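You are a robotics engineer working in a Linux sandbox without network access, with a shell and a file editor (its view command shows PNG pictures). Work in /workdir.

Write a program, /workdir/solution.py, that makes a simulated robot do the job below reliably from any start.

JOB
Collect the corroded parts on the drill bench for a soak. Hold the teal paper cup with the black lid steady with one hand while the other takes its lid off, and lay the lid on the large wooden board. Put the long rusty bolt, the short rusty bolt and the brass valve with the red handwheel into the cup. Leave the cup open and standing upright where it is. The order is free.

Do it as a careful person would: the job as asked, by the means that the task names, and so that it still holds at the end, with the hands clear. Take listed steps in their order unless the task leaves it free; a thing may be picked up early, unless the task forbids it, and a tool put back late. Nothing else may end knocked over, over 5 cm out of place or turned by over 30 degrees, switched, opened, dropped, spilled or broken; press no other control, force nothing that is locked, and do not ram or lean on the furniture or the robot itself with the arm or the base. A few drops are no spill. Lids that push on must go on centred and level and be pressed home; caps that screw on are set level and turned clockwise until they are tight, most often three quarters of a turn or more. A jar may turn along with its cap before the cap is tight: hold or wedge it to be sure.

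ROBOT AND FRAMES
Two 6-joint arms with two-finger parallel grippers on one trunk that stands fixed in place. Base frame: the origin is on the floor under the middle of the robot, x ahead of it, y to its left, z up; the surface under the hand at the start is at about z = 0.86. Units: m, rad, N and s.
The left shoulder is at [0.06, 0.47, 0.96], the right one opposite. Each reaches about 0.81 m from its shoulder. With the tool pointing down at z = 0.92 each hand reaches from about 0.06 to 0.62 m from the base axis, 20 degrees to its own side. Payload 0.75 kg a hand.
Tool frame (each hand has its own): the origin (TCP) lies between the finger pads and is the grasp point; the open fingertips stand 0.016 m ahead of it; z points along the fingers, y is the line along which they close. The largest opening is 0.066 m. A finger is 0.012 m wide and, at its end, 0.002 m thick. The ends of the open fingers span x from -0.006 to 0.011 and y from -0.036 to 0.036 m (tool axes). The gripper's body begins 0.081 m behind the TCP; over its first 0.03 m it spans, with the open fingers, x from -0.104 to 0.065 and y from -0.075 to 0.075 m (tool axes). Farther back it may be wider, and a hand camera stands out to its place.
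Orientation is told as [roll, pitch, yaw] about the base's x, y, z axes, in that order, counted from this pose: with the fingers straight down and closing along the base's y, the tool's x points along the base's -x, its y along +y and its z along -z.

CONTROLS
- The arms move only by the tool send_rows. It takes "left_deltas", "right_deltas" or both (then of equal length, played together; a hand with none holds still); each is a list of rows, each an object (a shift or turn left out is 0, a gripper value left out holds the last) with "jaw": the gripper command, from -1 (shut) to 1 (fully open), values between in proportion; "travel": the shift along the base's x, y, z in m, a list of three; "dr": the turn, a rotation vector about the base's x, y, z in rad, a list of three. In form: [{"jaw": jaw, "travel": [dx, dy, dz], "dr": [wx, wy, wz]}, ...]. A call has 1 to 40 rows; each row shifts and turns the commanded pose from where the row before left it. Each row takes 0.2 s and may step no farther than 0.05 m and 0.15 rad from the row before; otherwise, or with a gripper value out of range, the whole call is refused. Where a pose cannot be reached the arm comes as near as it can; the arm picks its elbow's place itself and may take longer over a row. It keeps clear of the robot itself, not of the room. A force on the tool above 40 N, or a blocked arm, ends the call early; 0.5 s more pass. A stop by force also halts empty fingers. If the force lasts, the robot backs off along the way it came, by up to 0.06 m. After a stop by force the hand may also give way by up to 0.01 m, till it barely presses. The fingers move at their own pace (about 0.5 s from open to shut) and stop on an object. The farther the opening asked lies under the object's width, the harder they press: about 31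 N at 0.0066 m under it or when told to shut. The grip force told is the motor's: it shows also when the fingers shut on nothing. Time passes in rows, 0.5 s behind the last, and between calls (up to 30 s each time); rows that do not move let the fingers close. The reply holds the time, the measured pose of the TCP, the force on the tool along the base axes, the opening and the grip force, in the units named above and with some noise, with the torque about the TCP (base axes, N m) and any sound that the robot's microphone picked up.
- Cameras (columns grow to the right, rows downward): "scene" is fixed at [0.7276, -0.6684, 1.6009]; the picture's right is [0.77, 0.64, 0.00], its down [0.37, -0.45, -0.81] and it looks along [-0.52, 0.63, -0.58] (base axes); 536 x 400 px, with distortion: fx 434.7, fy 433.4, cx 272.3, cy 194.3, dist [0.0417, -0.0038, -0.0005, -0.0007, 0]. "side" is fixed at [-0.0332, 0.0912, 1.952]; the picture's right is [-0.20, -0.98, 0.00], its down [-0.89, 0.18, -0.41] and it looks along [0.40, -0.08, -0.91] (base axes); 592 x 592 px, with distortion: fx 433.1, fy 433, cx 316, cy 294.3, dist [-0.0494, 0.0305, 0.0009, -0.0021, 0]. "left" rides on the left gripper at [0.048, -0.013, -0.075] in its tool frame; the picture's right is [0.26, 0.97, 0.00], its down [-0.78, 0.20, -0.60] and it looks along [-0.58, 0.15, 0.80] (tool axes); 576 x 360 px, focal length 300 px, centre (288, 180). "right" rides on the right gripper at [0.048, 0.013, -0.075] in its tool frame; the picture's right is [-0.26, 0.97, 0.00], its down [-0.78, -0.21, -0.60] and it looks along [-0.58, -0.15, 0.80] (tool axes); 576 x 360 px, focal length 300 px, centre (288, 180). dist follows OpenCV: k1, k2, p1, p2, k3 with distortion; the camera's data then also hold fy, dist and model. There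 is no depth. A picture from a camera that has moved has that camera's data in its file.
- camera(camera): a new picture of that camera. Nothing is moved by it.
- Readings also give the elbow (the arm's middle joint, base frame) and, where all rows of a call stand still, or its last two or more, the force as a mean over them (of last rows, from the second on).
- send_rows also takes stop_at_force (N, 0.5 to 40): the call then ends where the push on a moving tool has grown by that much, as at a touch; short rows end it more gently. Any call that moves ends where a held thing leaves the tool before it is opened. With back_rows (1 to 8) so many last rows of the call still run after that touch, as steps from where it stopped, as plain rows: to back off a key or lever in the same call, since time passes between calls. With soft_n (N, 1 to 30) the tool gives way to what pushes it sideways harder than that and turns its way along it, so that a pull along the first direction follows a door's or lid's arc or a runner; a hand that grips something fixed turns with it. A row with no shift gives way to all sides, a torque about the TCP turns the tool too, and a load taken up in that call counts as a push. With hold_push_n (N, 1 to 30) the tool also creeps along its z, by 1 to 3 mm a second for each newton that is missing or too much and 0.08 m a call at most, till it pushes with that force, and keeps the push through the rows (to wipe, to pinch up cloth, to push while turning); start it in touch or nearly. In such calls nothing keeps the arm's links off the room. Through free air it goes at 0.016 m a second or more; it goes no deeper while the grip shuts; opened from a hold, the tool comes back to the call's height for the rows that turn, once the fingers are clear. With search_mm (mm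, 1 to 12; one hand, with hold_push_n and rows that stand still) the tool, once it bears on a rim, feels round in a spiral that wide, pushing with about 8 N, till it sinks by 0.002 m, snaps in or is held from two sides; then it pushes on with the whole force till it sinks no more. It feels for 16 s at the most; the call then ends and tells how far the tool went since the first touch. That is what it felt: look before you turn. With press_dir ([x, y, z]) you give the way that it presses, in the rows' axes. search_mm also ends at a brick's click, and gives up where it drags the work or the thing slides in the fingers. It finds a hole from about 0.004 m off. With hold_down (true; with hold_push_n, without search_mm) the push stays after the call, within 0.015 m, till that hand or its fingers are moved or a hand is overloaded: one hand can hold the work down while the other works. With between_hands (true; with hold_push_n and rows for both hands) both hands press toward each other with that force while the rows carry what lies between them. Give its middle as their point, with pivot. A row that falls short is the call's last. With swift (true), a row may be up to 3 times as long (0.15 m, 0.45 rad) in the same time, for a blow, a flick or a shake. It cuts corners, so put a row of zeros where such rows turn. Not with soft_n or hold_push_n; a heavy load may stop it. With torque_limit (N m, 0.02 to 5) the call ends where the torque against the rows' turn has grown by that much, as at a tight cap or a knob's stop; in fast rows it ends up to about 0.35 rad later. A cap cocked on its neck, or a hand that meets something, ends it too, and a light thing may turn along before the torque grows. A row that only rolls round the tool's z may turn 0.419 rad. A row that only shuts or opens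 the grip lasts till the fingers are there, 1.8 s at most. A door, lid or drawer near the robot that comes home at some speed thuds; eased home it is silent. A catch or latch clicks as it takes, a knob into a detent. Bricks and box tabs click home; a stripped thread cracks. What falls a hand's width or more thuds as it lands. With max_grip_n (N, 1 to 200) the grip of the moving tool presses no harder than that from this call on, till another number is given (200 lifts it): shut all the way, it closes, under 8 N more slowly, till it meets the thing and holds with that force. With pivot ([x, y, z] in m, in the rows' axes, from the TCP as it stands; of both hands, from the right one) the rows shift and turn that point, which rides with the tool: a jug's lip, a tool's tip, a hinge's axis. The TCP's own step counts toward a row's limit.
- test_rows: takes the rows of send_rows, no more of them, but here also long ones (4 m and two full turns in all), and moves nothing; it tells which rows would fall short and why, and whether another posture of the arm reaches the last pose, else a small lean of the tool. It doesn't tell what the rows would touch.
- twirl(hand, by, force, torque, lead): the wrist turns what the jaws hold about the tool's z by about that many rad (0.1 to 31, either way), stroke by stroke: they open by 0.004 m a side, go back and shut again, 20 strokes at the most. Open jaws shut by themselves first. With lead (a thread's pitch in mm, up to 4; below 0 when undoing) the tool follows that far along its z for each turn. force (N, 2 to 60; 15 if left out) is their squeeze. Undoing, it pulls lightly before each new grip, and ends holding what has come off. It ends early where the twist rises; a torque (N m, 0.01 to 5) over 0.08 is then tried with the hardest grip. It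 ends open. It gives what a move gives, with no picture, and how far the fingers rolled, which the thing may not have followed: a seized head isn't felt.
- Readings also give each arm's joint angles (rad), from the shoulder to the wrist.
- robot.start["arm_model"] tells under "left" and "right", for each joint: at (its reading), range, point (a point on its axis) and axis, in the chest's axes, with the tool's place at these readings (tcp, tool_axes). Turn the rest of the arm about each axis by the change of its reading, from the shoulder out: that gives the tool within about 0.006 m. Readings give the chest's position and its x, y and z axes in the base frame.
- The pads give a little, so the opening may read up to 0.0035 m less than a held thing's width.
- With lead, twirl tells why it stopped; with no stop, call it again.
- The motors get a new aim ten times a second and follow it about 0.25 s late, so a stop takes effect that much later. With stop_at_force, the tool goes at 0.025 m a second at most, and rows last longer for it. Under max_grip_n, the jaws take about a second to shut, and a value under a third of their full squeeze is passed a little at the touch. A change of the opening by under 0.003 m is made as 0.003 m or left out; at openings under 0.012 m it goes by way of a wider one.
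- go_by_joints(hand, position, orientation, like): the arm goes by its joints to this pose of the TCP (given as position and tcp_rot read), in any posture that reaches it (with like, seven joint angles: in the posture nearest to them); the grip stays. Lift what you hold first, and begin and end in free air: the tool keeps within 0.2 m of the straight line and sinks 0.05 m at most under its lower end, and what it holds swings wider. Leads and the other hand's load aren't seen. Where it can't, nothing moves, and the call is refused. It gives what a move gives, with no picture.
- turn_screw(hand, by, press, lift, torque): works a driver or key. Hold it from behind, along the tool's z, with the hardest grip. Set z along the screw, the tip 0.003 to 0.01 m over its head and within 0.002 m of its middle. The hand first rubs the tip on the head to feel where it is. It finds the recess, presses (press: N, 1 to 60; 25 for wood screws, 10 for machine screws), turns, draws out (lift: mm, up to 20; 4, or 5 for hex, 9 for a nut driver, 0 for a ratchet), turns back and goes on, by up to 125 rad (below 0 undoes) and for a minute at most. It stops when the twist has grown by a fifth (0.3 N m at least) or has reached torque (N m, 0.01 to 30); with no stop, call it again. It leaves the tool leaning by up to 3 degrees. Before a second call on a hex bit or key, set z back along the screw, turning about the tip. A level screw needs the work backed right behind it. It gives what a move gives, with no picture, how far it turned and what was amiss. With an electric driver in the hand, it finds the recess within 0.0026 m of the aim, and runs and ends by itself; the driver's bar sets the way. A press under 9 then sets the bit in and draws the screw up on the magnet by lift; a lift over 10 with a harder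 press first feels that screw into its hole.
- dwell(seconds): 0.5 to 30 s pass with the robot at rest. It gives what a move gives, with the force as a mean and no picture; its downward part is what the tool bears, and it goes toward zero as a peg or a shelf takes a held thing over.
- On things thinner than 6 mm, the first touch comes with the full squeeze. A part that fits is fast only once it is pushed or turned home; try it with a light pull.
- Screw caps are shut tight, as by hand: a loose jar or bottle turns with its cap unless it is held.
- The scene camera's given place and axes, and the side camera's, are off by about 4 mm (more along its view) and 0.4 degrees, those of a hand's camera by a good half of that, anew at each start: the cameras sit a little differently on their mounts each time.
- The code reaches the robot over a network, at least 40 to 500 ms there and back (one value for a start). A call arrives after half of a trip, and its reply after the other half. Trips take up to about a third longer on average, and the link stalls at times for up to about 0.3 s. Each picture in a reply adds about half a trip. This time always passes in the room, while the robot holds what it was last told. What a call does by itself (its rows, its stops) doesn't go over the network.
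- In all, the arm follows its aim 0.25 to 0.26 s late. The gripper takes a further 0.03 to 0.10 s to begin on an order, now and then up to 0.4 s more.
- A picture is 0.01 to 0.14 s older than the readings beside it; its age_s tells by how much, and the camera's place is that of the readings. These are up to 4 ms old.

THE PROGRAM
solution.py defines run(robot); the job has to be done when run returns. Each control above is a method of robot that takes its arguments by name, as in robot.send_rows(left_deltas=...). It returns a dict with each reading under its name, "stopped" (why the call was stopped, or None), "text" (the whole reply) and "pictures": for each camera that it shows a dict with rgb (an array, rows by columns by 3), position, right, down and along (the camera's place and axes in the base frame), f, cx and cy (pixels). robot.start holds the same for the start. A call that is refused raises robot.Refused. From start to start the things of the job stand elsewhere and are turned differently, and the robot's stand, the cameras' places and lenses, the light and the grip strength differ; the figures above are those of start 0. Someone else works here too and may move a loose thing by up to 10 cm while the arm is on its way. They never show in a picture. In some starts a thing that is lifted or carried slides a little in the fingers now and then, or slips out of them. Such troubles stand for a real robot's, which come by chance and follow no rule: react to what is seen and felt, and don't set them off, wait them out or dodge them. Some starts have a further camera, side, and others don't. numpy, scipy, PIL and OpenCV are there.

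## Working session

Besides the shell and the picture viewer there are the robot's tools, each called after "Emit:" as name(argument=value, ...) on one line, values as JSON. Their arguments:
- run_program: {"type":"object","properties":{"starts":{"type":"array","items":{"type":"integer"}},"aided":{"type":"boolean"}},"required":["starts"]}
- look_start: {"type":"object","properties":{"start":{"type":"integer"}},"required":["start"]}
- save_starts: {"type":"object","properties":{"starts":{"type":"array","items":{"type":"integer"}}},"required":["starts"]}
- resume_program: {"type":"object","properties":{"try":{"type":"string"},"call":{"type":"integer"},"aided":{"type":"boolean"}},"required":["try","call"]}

Start 0 reads:
time: 0.0
left_position: [0.3004, 0.47, 1.1582]
left_tcp_rot: [0.002, 0.005, -0.002]
left_contact_force: [0.5, -0.4, 0.1]
left_ft_torque: [0.0, 0.04, -0.02]
left_opening: 0.0659
left_grasp_force: 0.1
left_joint angles: [0.002, -0.337, 0.0, 1.585, -0.002, 1.901, -0.003]
left_elbow: [0.017, 0.4698, 1.2631]
right_position: [0.3004, -0.4702, 1.1586]
right_tcp_rot: [-0.002, 0.005, 0.004]
right_contact_force: [-0.6, -0.9, -0.5]
right_ft_torque: [-0.01, 0.04, -0.02]
right_opening: 0.0659
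right_grasp_force: 0.0
right_joint angles: [0.0, -0.337, 0.0, 1.583, -0.002, 1.901, -0.003]
right_elbow: [0.017, -0.47, 1.263]
chest position: [-0.0, -0.0001, 0.9599]
chest axes: [[1.0, 0.0, 0.0], [0.0, 1.0, 0.0], [0.0, 0.0, 1.0]]
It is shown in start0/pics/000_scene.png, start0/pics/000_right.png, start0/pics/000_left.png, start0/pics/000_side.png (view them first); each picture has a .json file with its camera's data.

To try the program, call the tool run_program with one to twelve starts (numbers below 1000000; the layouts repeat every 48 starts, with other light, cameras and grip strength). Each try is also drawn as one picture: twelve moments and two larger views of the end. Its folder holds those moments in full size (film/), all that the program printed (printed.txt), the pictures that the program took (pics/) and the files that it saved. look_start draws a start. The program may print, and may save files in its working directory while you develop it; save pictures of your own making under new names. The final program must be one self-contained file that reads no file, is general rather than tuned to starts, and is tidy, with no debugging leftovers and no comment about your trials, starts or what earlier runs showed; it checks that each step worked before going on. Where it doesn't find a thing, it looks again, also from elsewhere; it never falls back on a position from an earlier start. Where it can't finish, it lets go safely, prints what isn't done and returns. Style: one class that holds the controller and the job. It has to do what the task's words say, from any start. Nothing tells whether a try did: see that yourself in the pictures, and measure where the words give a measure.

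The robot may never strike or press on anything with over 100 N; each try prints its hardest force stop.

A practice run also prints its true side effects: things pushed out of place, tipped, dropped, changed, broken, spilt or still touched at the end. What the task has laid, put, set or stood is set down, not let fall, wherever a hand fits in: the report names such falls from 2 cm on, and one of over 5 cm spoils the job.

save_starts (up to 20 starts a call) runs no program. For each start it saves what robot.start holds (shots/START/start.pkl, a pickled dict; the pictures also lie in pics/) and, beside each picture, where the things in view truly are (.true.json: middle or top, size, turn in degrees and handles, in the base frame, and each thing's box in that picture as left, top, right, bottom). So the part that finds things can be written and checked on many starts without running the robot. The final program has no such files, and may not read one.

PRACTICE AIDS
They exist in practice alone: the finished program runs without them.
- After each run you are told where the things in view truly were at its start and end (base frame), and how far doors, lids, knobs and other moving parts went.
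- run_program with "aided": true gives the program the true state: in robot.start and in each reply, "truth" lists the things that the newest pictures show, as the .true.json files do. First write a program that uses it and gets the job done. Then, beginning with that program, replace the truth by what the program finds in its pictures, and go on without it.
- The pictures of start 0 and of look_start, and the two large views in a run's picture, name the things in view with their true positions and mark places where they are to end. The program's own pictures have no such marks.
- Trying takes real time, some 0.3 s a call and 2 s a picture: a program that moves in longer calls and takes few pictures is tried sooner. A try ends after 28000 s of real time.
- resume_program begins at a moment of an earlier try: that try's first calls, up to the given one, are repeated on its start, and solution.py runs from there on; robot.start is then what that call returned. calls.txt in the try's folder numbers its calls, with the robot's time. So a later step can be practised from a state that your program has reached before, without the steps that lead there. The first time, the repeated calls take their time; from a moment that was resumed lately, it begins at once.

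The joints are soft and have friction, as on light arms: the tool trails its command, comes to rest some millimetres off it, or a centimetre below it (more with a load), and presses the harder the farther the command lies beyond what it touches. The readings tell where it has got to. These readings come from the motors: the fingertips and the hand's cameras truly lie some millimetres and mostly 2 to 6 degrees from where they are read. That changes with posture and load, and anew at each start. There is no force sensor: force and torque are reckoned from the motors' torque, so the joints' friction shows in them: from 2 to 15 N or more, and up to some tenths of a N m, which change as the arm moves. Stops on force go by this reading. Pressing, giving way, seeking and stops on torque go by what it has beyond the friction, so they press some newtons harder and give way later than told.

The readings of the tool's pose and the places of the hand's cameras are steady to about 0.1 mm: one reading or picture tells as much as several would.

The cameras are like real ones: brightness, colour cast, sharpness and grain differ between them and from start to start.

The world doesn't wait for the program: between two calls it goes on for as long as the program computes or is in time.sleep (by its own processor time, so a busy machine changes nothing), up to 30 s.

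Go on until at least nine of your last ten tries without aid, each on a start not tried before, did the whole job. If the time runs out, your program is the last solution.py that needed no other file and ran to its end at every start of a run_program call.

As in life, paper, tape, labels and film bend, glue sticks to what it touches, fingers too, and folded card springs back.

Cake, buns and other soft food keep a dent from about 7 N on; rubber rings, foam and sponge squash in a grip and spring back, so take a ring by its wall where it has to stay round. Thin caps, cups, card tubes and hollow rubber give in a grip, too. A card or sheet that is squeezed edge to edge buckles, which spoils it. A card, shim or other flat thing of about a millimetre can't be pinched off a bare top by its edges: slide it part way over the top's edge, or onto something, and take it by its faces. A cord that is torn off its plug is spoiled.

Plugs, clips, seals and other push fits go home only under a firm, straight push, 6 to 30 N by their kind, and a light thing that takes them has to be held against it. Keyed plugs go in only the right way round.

```bash
cd /workdir; ls -laR . | head -50; cat start0/pics/*.json; nproc; free -g; python3 -c "import cv2, numpy, scipy; print(cv2.__version__, numpy.__version__, scipy.__version__)"; pip list 2>/dev/null
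```

```text
.:
total 16
drwxr-xr-x  4 agent agent 4096 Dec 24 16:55 .
drwxr-xr-x 22 root  root  4096 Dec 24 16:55 ..
drwxr-xr-x  2 agent agent 4096 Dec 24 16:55 pics
drwxr-xr-x  3 agent agent 4096 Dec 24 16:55 start0

./pics:
total 8
drwxr-xr-x 2 agent agent 4096 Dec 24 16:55 .
drwxr-xr-x 4 agent agent 4096 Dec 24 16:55 ..

./start0:
total 12
drwxr-xr-x 3 agent agent 4096 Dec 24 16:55 .
drwxr-xr-x 4 agent agent 4096 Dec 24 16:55 ..
drwxr-xr-x 2 agent agent 4096 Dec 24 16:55 pics

./start0/pics:
total 1400
drwxr-xr-x 2 agent agent   4096 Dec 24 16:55 .
drwxr-xr-x 3 agent agent   4096 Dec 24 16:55 ..
-rw-r--r-- 1 agent agent    197 Jan  1  1970 000_left.json
-rw-r--r-- 1 agent agent 239799 Jan  1  1970 000_left.png
-rw-r--r-- 1 agent agent    200 Jan  1  1970 000_right.json
-rw-r--r-- 1 agent agent 300175 Jan  1  1970 000_right.png
-rw-r--r-- 1 agent agent    276 Jan  1  1970 000_scene.json
-rw-r--r-- 1 agent agent 361771 Jan  1  1970 000_scene.png
-rw-r--r-- 1 agent agent    278 Jan  1  1970 000_side.json
-rw-r--r-- 1 agent agent 498888 Jan  1  1970 000_side.png
{"position": [0.2533, 0.4576, 1.2338], "right": [-0.2546, 0.9671, 0.0036], "down": [0.7788, 0.2028, 0.5935], "along": [0.5733, 0.154, -0.8048], "f": 300.1, "cx": 288.0, "cy": 180.0, "age_s": 0.045}{"position": [0.2534, -0.4572, 1.2336], "right": [0.2518, 0.9677, -0.0014], "down": [0.7792, -0.2018, 0.5934], "along": [0.574, -0.1505, -0.8049], "f": 300.1, "cx": 288.0, "cy": 180.0, "age_s": 0.049}{"position": [0.7276, -0.6684, 1.6009], "right": [0.7709, 0.637, 0.0], "down": [0.3717, -0.4498, -0.8121], "along": [-0.5173, 0.626, -0.5836], "f": 434.7, "cx": 272.3, "cy": 194.3, "fy": 433.4, "dist": [0.0417, -0.0038, -0.0005, -0.0007, 0], "model": "radial", "age_s": 0.088}{"position": [-0.0332, 0.0912, 1.952], "right": [-0.2023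, -0.9793, 0.0], "down": [-0.8944, 0.1848, -0.4073], "along": [0.3989, -0.0824, -0.9133], "f": 433.1, "cx": 316.0, "cy": 294.3, "fy": 433.0, "dist": [-0.0494, 0.0305, 0.0009, -0.0021, 0], "model": "radial", "age_s": 0.074}2
               total        used        free      shared  buff/cache   available
Mem:               3           0           3           0           0           3
Swap:              0           0           0
4.12.0 2.3.5 1.16.1
```

View /workdir/start0/pics/000_scene.png

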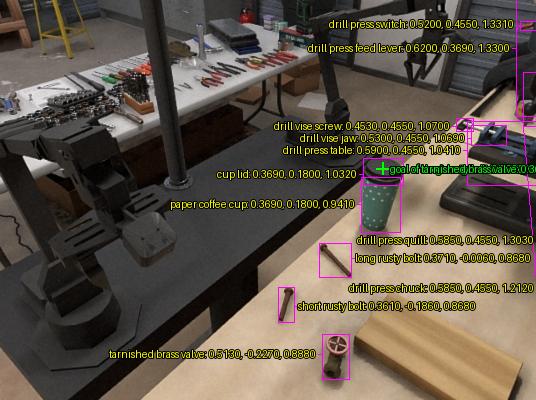

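View /workdir/start0/pics/000_side.png

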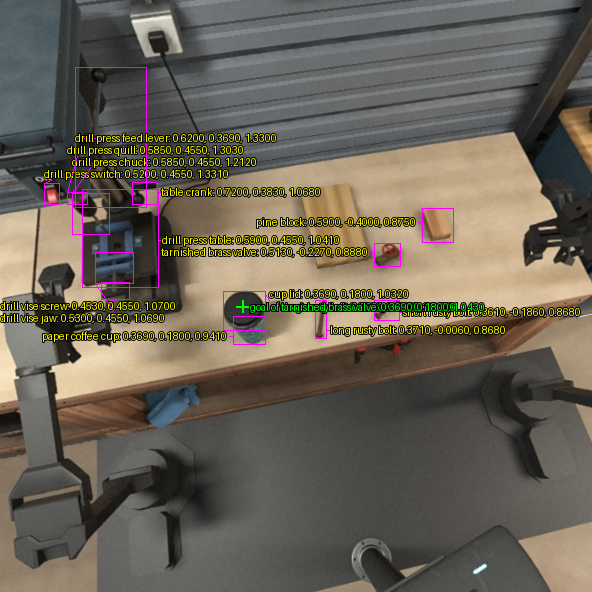

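View /workdir/start0/pics/000_left.png

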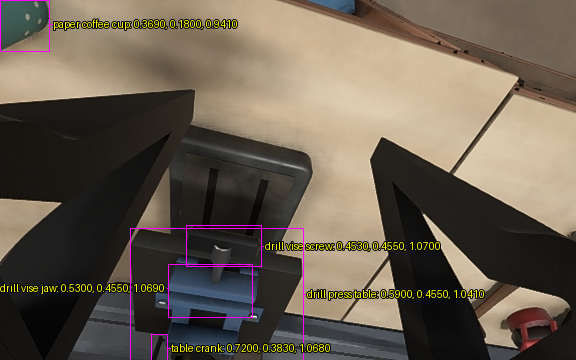

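View /workdir/start0/pics/000_right.png

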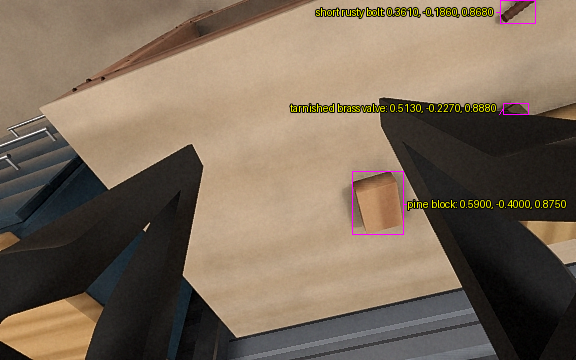

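Emit:
save_starts(starts=[0,1,2,3,4,5,6,7,8,9,10,11,12,13,14,15,16,17,18,19])

```text
shots/0: start.pkl, pics/000_scene.true.json, pics/000_right.true.json, pics/000_left.true.json, pics/000_side.true.json
shots/1: start.pkl, pics/000_scene.true.json, pics/000_right.true.json, pics/000_left.true.json, pics/000_side.true.json
shots/2: start.pkl, pics/000_scene.true.json, pics/000_right.true.json, pics/000_left.true.json, pics/000_side.true.json
shots/3: start.pkl, pics/000_scene.true.json, pics/000_right.true.json, pics/000_left.true.json, pics/000_side.true.json
shots/4: start.pkl, pics/000_scene.true.json, pics/000_right.true.json, pics/000_left.true.json, pics/000_side.true.json
shots/5: start.pkl, pics/000_scene.true.json, pics/000_right.true.json, pics/000_left.true.json, pics/000_side.true.json
shots/6: start.pkl, pics/000_scene.true.json, pics/000_right.true.json, pics/000_left.true.json, pics/000_side.true.json
shots/7: start.pkl, pics/000_scene.true.json, pics/000_right.true.json, pics/000_left.true.json, pics/000_side.true.json
shots/8: start.pkl, pics/000_scene.true.json, pics/000_right.true.json, pics/000_left.true.json, pics/000_side.true.json
shots/9: start.pkl, pics/000_scene.true.json, pics/000_right.true.json, pics/000_left.true.json, pics/000_side.true.json
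shots/10: start.pkl, pics/000_scene.true.json, pics/000_right.true.json, pics/000_left.true.json, pics/000_side.true.json
shots/11: start.pkl, pics/000_scene.true.json, pics/000_right.true.json, pics/000_left.true.json, pics/000_side.true.json
shots/12: start.pkl, pics/000_scene.true.json, pics/000_right.true.json, pics/000_left.true.json, pics/000_side.true.json
shots/13: start.pkl, pics/000_scene.true.json, pics/000_right.true.json, pics/000_left.true.json, pics/000_side.true.json
shots/14: start.pkl, pics/000_scene.true.json, pics/000_right.true.json, pics/000_left.true.json, pics/000_side.true.json
shots/15: start.pkl, pics/000_scene.true.json, pics/000_right.true.json, pics/000_left.true.json, pics/000_side.true.json
shots/16: start.pkl, pics/000_scene.true.json, pics/000_right.true.json, pics/000_left.true.json, pics/000_side.true.json
shots/17: start.pkl, pics/000_scene.true.json, pics/000_right.true.json, pics/000_left.true.json, pics/000_side.true.json
shots/18: start.pkl, pics/000_scene.true.json, pics/000_right.true.json, pics/000_left.true.json, pics/000_side.true.json
shots/19: start.pkl, pics/000_scene.true.json, pics/000_right.true.json, pics/000_left.true.json, pics/000_side.true.json
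```

Emit:
save_starts(starts=[20,21,22,23,24,25,26,27,28,29,30,31,32,33,34,35,36,37,38,39])

```text
shots/20: start.pkl, pics/000_scene.true.json, pics/000_right.true.json, pics/000_left.true.json, pics/000_side.true.json
shots/21: start.pkl, pics/000_scene.true.json, pics/000_right.true.json, pics/000_left.true.json, pics/000_side.true.json
shots/22: start.pkl, pics/000_scene.true.json, pics/000_right.true.json, pics/000_left.true.json, pics/000_side.true.json
shots/23: start.pkl, pics/000_scene.true.json, pics/000_right.true.json, pics/000_left.true.json, pics/000_side.true.json
shots/24: start.pkl, pics/000_scene.true.json, pics/000_right.true.json, pics/000_left.true.json, pics/000_side.true.json
shots/25: start.pkl, pics/000_scene.true.json, pics/000_right.true.json, pics/000_left.true.json, pics/000_side.true.json
shots/26: start.pkl, pics/000_scene.true.json, pics/000_right.true.json, pics/000_left.true.json, pics/000_side.true.json
shots/27: start.pkl, pics/000_scene.true.json, pics/000_right.true.json, pics/000_left.true.json, pics/000_side.true.json
shots/28: start.pkl, pics/000_scene.true.json, pics/000_right.true.json, pics/000_left.true.json, pics/000_side.true.json
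shots/29: start.pkl, pics/000_scene.true.json, pics/000_right.true.json, pics/000_left.true.json, pics/000_side.true.json
shots/30: start.pkl, pics/000_scene.true.json, pics/000_right.true.json, pics/000_left.true.json, pics/000_side.true.json
shots/31: start.pkl, pics/000_scene.true.json, pics/000_right.true.json, pics/000_left.true.json, pics/000_side.true.json
shots/32: start.pkl, pics/000_scene.true.json, pics/000_right.true.json, pics/000_left.true.json, pics/000_side.true.json
shots/33: start.pkl, pics/000_scene.true.json, pics/000_right.true.json, pics/000_left.true.json, pics/000_side.true.json
shots/34: start.pkl, pics/000_scene.true.json, pics/000_right.true.json, pics/000_left.true.json, pics/000_side.true.json
shots/35: start.pkl, pics/000_scene.true.json, pics/000_right.true.json, pics/000_left.true.json, pics/000_side.true.json
shots/36: start.pkl, pics/000_scene.true.json, pics/000_right.true.json, pics/000_left.true.json, pics/000_side.true.json
shots/37: start.pkl, pics/000_scene.true.json, pics/000_right.true.json, pics/000_left.true.json, pics/000_side.true.json
shots/38: start.pkl, pics/000_scene.true.json, pics/000_right.true.json, pics/000_left.true.json, pics/000_side.true.json
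shots/39: start.pkl, pics/000_scene.true.json, pics/000_right.true.json, pics/000_left.true.json, pics/000_side.true.json
```

```bash
cd /workdir; ls shots/0 shots/0/pics; cat shots/0/pics/000_side.true.json; echo; python3 -c "
import pickle
d=pickle.load(open('shots/0/start.pkl','rb'))
for k,v in d.items():
    if k=='pictures':
        for c,p in v.items(): print(c,{a:(b if a!='rgb' else b.shape) for a,b in p.items()})
    else: print(k,v)
"
```

```text
shots/0:
pics
start.pkl

shots/0/pics:
000_left.json
000_left.png
000_left.true.json
000_right.json
000_right.png
000_right.true.json
000_scene.json
000_scene.png
000_scene.true.json
000_side.json
000_side.png
000_side.true.json
{"time_s": 0.0, "things": [{"name": "paper coffee cup", "centre": [0.369, 0.18, 0.941], "size": [0.09, 0.088, 0.162], "yaw": -114.0, "tilt": 0, "foot_top_z": [0.86, 1.022], "box": [233, 316, 265, 344]}, {"name": "long rusty bolt", "centre": [0.371, -0.006, 0.868], "size": [0.108, 0.022, 0.019], "yaw": -19.0, "tilt": 3, "foot_top_z": [0.856, 0.88], "box": [315, 300, 326, 338]}, {"name": "short rusty bolt", "centre": [0.361, -0.186, 0.868], "size": [0.078, 0.022, 0.019], "yaw": -65.0, "tilt": 4, "foot_top_z": [0.856, 0.88], "box": [374, 300, 399, 320]}, {"name": "tarnished brass valve", "centre": [0.513, -0.227, 0.888], "size": [0.07, 0.04, 0.056], "yaw": -69.0, "tilt": 0, "foot_top_z": [0.86, 0.916], "box": [374, 243, 400, 266]}, {"name": "drill vise screw", "centre": [0.453, 0.455, 1.07], "handles": [[0.45, 0.455, 1.07]], "moves": "turns", "axis": [1.0, 0.0, 0.0], "pivot": [0.47, 0.455, 1.07], "now": -0.0, "shut_open": [0.0, 2520.0], "box": [101, 282, 129, 299]}, {"name": "drill vise jaw", "centre": [0.53, 0.455, 1.069], "moves": "slides", "axis": [1.0, 0.0, 0.0], "now": -0.0, "shut_open": [0.0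, 0.028], "box": [95, 252, 133, 283]}, {"name": "drill press switch", "centre": [0.52, 0.455, 1.331], "handles": [[0.514, 0.455, 1.328]], "moves": "turns", "axis": [0.0, 1.0, 0.0], "pivot": [0.535, 0.455, 1.338], "now": -0.0, "shut_open": [0.0, 50.0], "box": [44, 183, 59, 204]}, {"name": "drill press chuck", "centre": [0.585, 0.455, 1.212], "moves": "turns", "axis": [0.0, 0.0, -1.0], "pivot": [0.585, 0.455, 1.16], "now": 0.0, "shut_open": [0.0, 360.0], "box": [72, 193, 109, 234]}, {"name": "drill press table", "centre": [0.59, 0.455, 1.041], "moves": "slides", "axis": [0.0, 0.0, 1.0], "now": 0.06, "shut_open": [0.0, 0.08], "box": [82, 189, 158, 287]}, {"name": "drill press quill", "centre": [0.585, 0.455, 1.303], "moves": "slides", "axis": [0.0, 0.0, -1.0], "now": -0.0, "shut_open": [0.0, 0.07], "box": [67, 192, 87, 204]}, {"name": "cup lid", "centre": [0.369, 0.18, 1.032], "size": [0.092, 0.092, 0.016], "yaw": -114.0, "tilt": 0, "foot_top_z": [1.024, 1.04], "box": [223, 291, 265, 330]}, {"name": "drill press feed lever", "centre": [0.62, 0.369, 1.33], "handles": [[0.517, 0.355, 1.417]], "moves": "turns", "axis": [0.0, -1.0, 0.0], "pivot": [0.62, 0.385, 1.33], "now": -0.0, "shut_open": [0.0, 160.0], "box": [75, 67, 146, 207]}, {"name": "pine block", "centre": [0.59, -0.4, 0.875], "size": [0.09, 0.06, 0.03], "yaw": 0.0, "tilt": 0, "foot_top_z": [0.86, 0.89], "box": [422, 208, 453, 242]}, {"name": "table crank", "centre": [0.72, 0.383, 1.068], "handles": [[0.72, 0.367, 1.085]], "moves": "turns", "axis": [0.0, -1.0, 0.0], "pivot": [0.72, 0.405, 1.03], "now": -0.0, "shut_open": [-2160.0, 720.0], "box": [132, 182, 157, 204]}]}
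stopped None
text time: 0.0
left_position: [0.3004, 0.47, 1.1582]
left_tcp_rot: [0.002, 0.005, -0.002]
left_contact_force: [0.5, -0.4, 0.1]
left_ft_torque: [0.0, 0.04, -0.02]
left_opening: 0.0659
left_grasp_force: 0.1
left_joint angles: [0.002, -0.337, 0.0, 1.585, -0.002, 1.901, -0.003]
left_elbow: [0.017, 0.4698, 1.2631]
right_position: [0.3004, -0.4702, 1.1586]
right_tcp_rot: [-0.002, 0.005, 0.004]
right_contact_force: [-0.6, -0.9, -0.5]
right_ft_torque: [-0.01, 0.04, -0.02]
right_opening: 0.0659
right_grasp_force: 0.0
right_joint angles: [0.0, -0.337, 0.0, 1.583, -0.002, 1.901, -0.003]
right_elbow: [0.017, -0.47, 1.263]
chest position: [-0.0, -0.0001, 0.9599]
chest axes: [[1.0, 0.0, 0.0], [0.0, 1.0, 0.0], [0.0, 0.0, 1.0]]
time 0.0
left_position [0.3004, 0.47, 1.1582]
left_tcp_rot [0.002, 0.005, -0.002]
left_contact_force [0.5, -0.4, 0.1]
left_ft_torque [0.0, 0.04, -0.02]
left_opening 0.0659
left_grasp_force 0.1
left_joint angles [0.002, -0.337, 0.0, 1.585, -0.002, 1.901, -0.003]
left_elbow [0.017, 0.4698, 1.2631]
right_position [0.3004, -0.4702, 1.1586]
right_tcp_rot [-0.002, 0.005, 0.004]
right_contact_force [-0.6, -0.9, -0.5]
right_ft_torque [-0.01, 0.04, -0.02]
right_opening 0.0659
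right_grasp_force 0.0
right_joint angles [0.0, -0.337, 0.0, 1.583, -0.002, 1.901, -0.003]
right_elbow [0.017, -0.47, 1.263]
chest position [-0.0, -0.0001, 0.9599]
chest axes [[1.0, 0.0, 0.0], [0.0, 1.0, 0.0], [0.0, 0.0, 1.0]]
scene {'position': array([ 0.7276, -0.6684,  1.6009]), 'right': array([0.7709, 0.637 , 0.    ]), 'down': array([ 0.3717, -0.4498, -0.8121]), 'along': array([-0.5173,  0.626 , -0.5836]), 'f': 434.7, 'cx': 272.3, 'cy': 194.3, 'fy': 433.4, 'dist': array([ 0.0417, -0.0038, -0.0005, -0.0007,  0.    ]), 'model': 'radial', 'age_s': 0.088, 'rgb': (400, 536, 3)}
right {'position': array([ 0.2534, -0.4572,  1.2336]), 'right': array([ 0.2518,  0.9677, -0.0014]), 'down': array([ 0.7792, -0.2018,  0.5934]), 'along': array([ 0.574 , -0.1505, -0.8049]), 'f': 300.1, 'cx': 288.0, 'cy': 180.0, 'age_s': 0.049, 'rgb': (360, 576, 3)}
left {'position': array([0.2533, 0.4576, 1.2338]), 'right': array([-0.2546,  0.9671,  0.0036]), 'down': array([0.7788, 0.2028, 0.5935]), 'along': array([ 0.5733,  0.154 , -0.8048]), 'f': 300.1, 'cx': 288.0, 'cy': 180.0, 'age_s': 0.045, 'rgb': (360, 576, 3)}
side {'position': array([-0.0332,  0.0912,  1.952 ]), 'right': array([-0.2023, -0.9793,  0.    ]), 'down': array([-0.8944,  0.1848, -0.4073]), 'along': array([ 0.3989, -0.0824, -0.9133]), 'f': 433.1, 'cx': 316.0, 'cy': 294.3, 'fy': 433.0, 'dist': array([-0.0494,  0.0305,  0.0009, -0.0021,  0.    ]), 'model': 'radial', 'age_s': 0.074, 'rgb': (592, 592, 3)}
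arm_model {'left': {'at': [0.00105, -0.33685, 0.0, 1.58458, -0.00192, 1.90066, -0.00262], 'range': [[-3.05433, 3.05433], [-1.81514, 1.22173], [0.0, 0.0], [0.03491, 3.10669], [-3.05433, 3.05433], [-1.8326, 2.19911], [-3.05433, 3.05433]], 'point': [[0.06, 0.47, -0.048], [0.06, 0.47, 0.0], [0.06, 0.47, 0.0], [0.0171, 0.47, 0.3028], [0.2067, 0.4698, 0.3663], [0.3015, 0.4697, 0.398], [0.3008, 0.4699, 0.2933]], 'axis': [[0.0, 0.0, -1.0], [0.0011, 1.0, 0.0], [0.0, 0.0, 0.0], [0.0011, 1.0, 0.0], [-0.9483, 0.001, -0.3174], [0.0005, 1.0, 0.0018], [0.0069, -0.0018, 1.0]], 'slides': [False, False, False, False, False, False, False], 'tcp': [0.3002, 0.4701, 0.1983], 'tool_axes': [[-1.0, 0.0024, 0.0061], [0.0024, 1.0, 0.0018], [-0.0061, 0.0018, -1.0]]}, 'right': {'at': [0.00087, -0.33632, 0.0, 1.58319, -0.00175, 1.90101, -0.00384], 'range': [[-3.05433, 3.05433], [-1.81514, 1.22173], [0.0, 0.0], [0.03491, 3.10669], [-3.05433, 3.05433], [-1.8326, 2.19911], [-3.05433, 3.05433]], 'point': [[0.06, -0.47, -0.0481], [0.06, -0.47, 0.0], [0.06, -0.47, 0.0], [0.0172, -0.47, 0.3028], [0.2068, -0.4699, 0.3665], [0.3016, -0.4698, 0.3984], [0.3009, -0.47, 0.2936]], 'axis': [[0.0, 0.0, 1.0], [-0.0008, 1.0, 0.0], [0.0, 0.0, 0.0], [-0.0008, 1.0, 0.0], [0.948, 0.0008, 0.3184], [-0.0003, 1.0, -0.0016], [-0.0061, -0.0016, -1.0]], 'slides': [False, False, False, False, False, False, False], 'tcp': [0.3004, -0.4701, 0.1986], 'tool_axes': [[-1.0, -0.0034, 0.0053], [-0.0034, 1.0, -0.0016], [-0.0053, -0.0016, -1.0]]}}
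```

Emit:
save_starts(starts=[40,41,42,43,44,45,46,47])

```text
shots/40: start.pkl, pics/000_scene.true.json, pics/000_right.true.json, pics/000_left.true.json, pics/000_side.true.json
shots/41: start.pkl, pics/000_scene.true.json, pics/000_right.true.json, pics/000_left.true.json, pics/000_side.true.json
shots/42: start.pkl, pics/000_scene.true.json, pics/000_right.true.json, pics/000_left.true.json, pics/000_side.true.json
shots/43: start.pkl, pics/000_scene.true.json, pics/000_right.true.json, pics/000_left.true.json, pics/000_side.true.json
shots/44: start.pkl, pics/000_scene.true.json, pics/000_right.true.json, pics/000_left.true.json, pics/000_side.true.json
shots/45: start.pkl, pics/000_scene.true.json, pics/000_right.true.json, pics/000_left.true.json, pics/000_side.true.json
shots/46: start.pkl, pics/000_scene.true.json, pics/000_right.true.json, pics/000_left.true.json, pics/000_side.true.json
shots/47: start.pkl, pics/000_scene.true.json, pics/000_right.true.json, pics/000_left.true.json, pics/000_side.true.json
```

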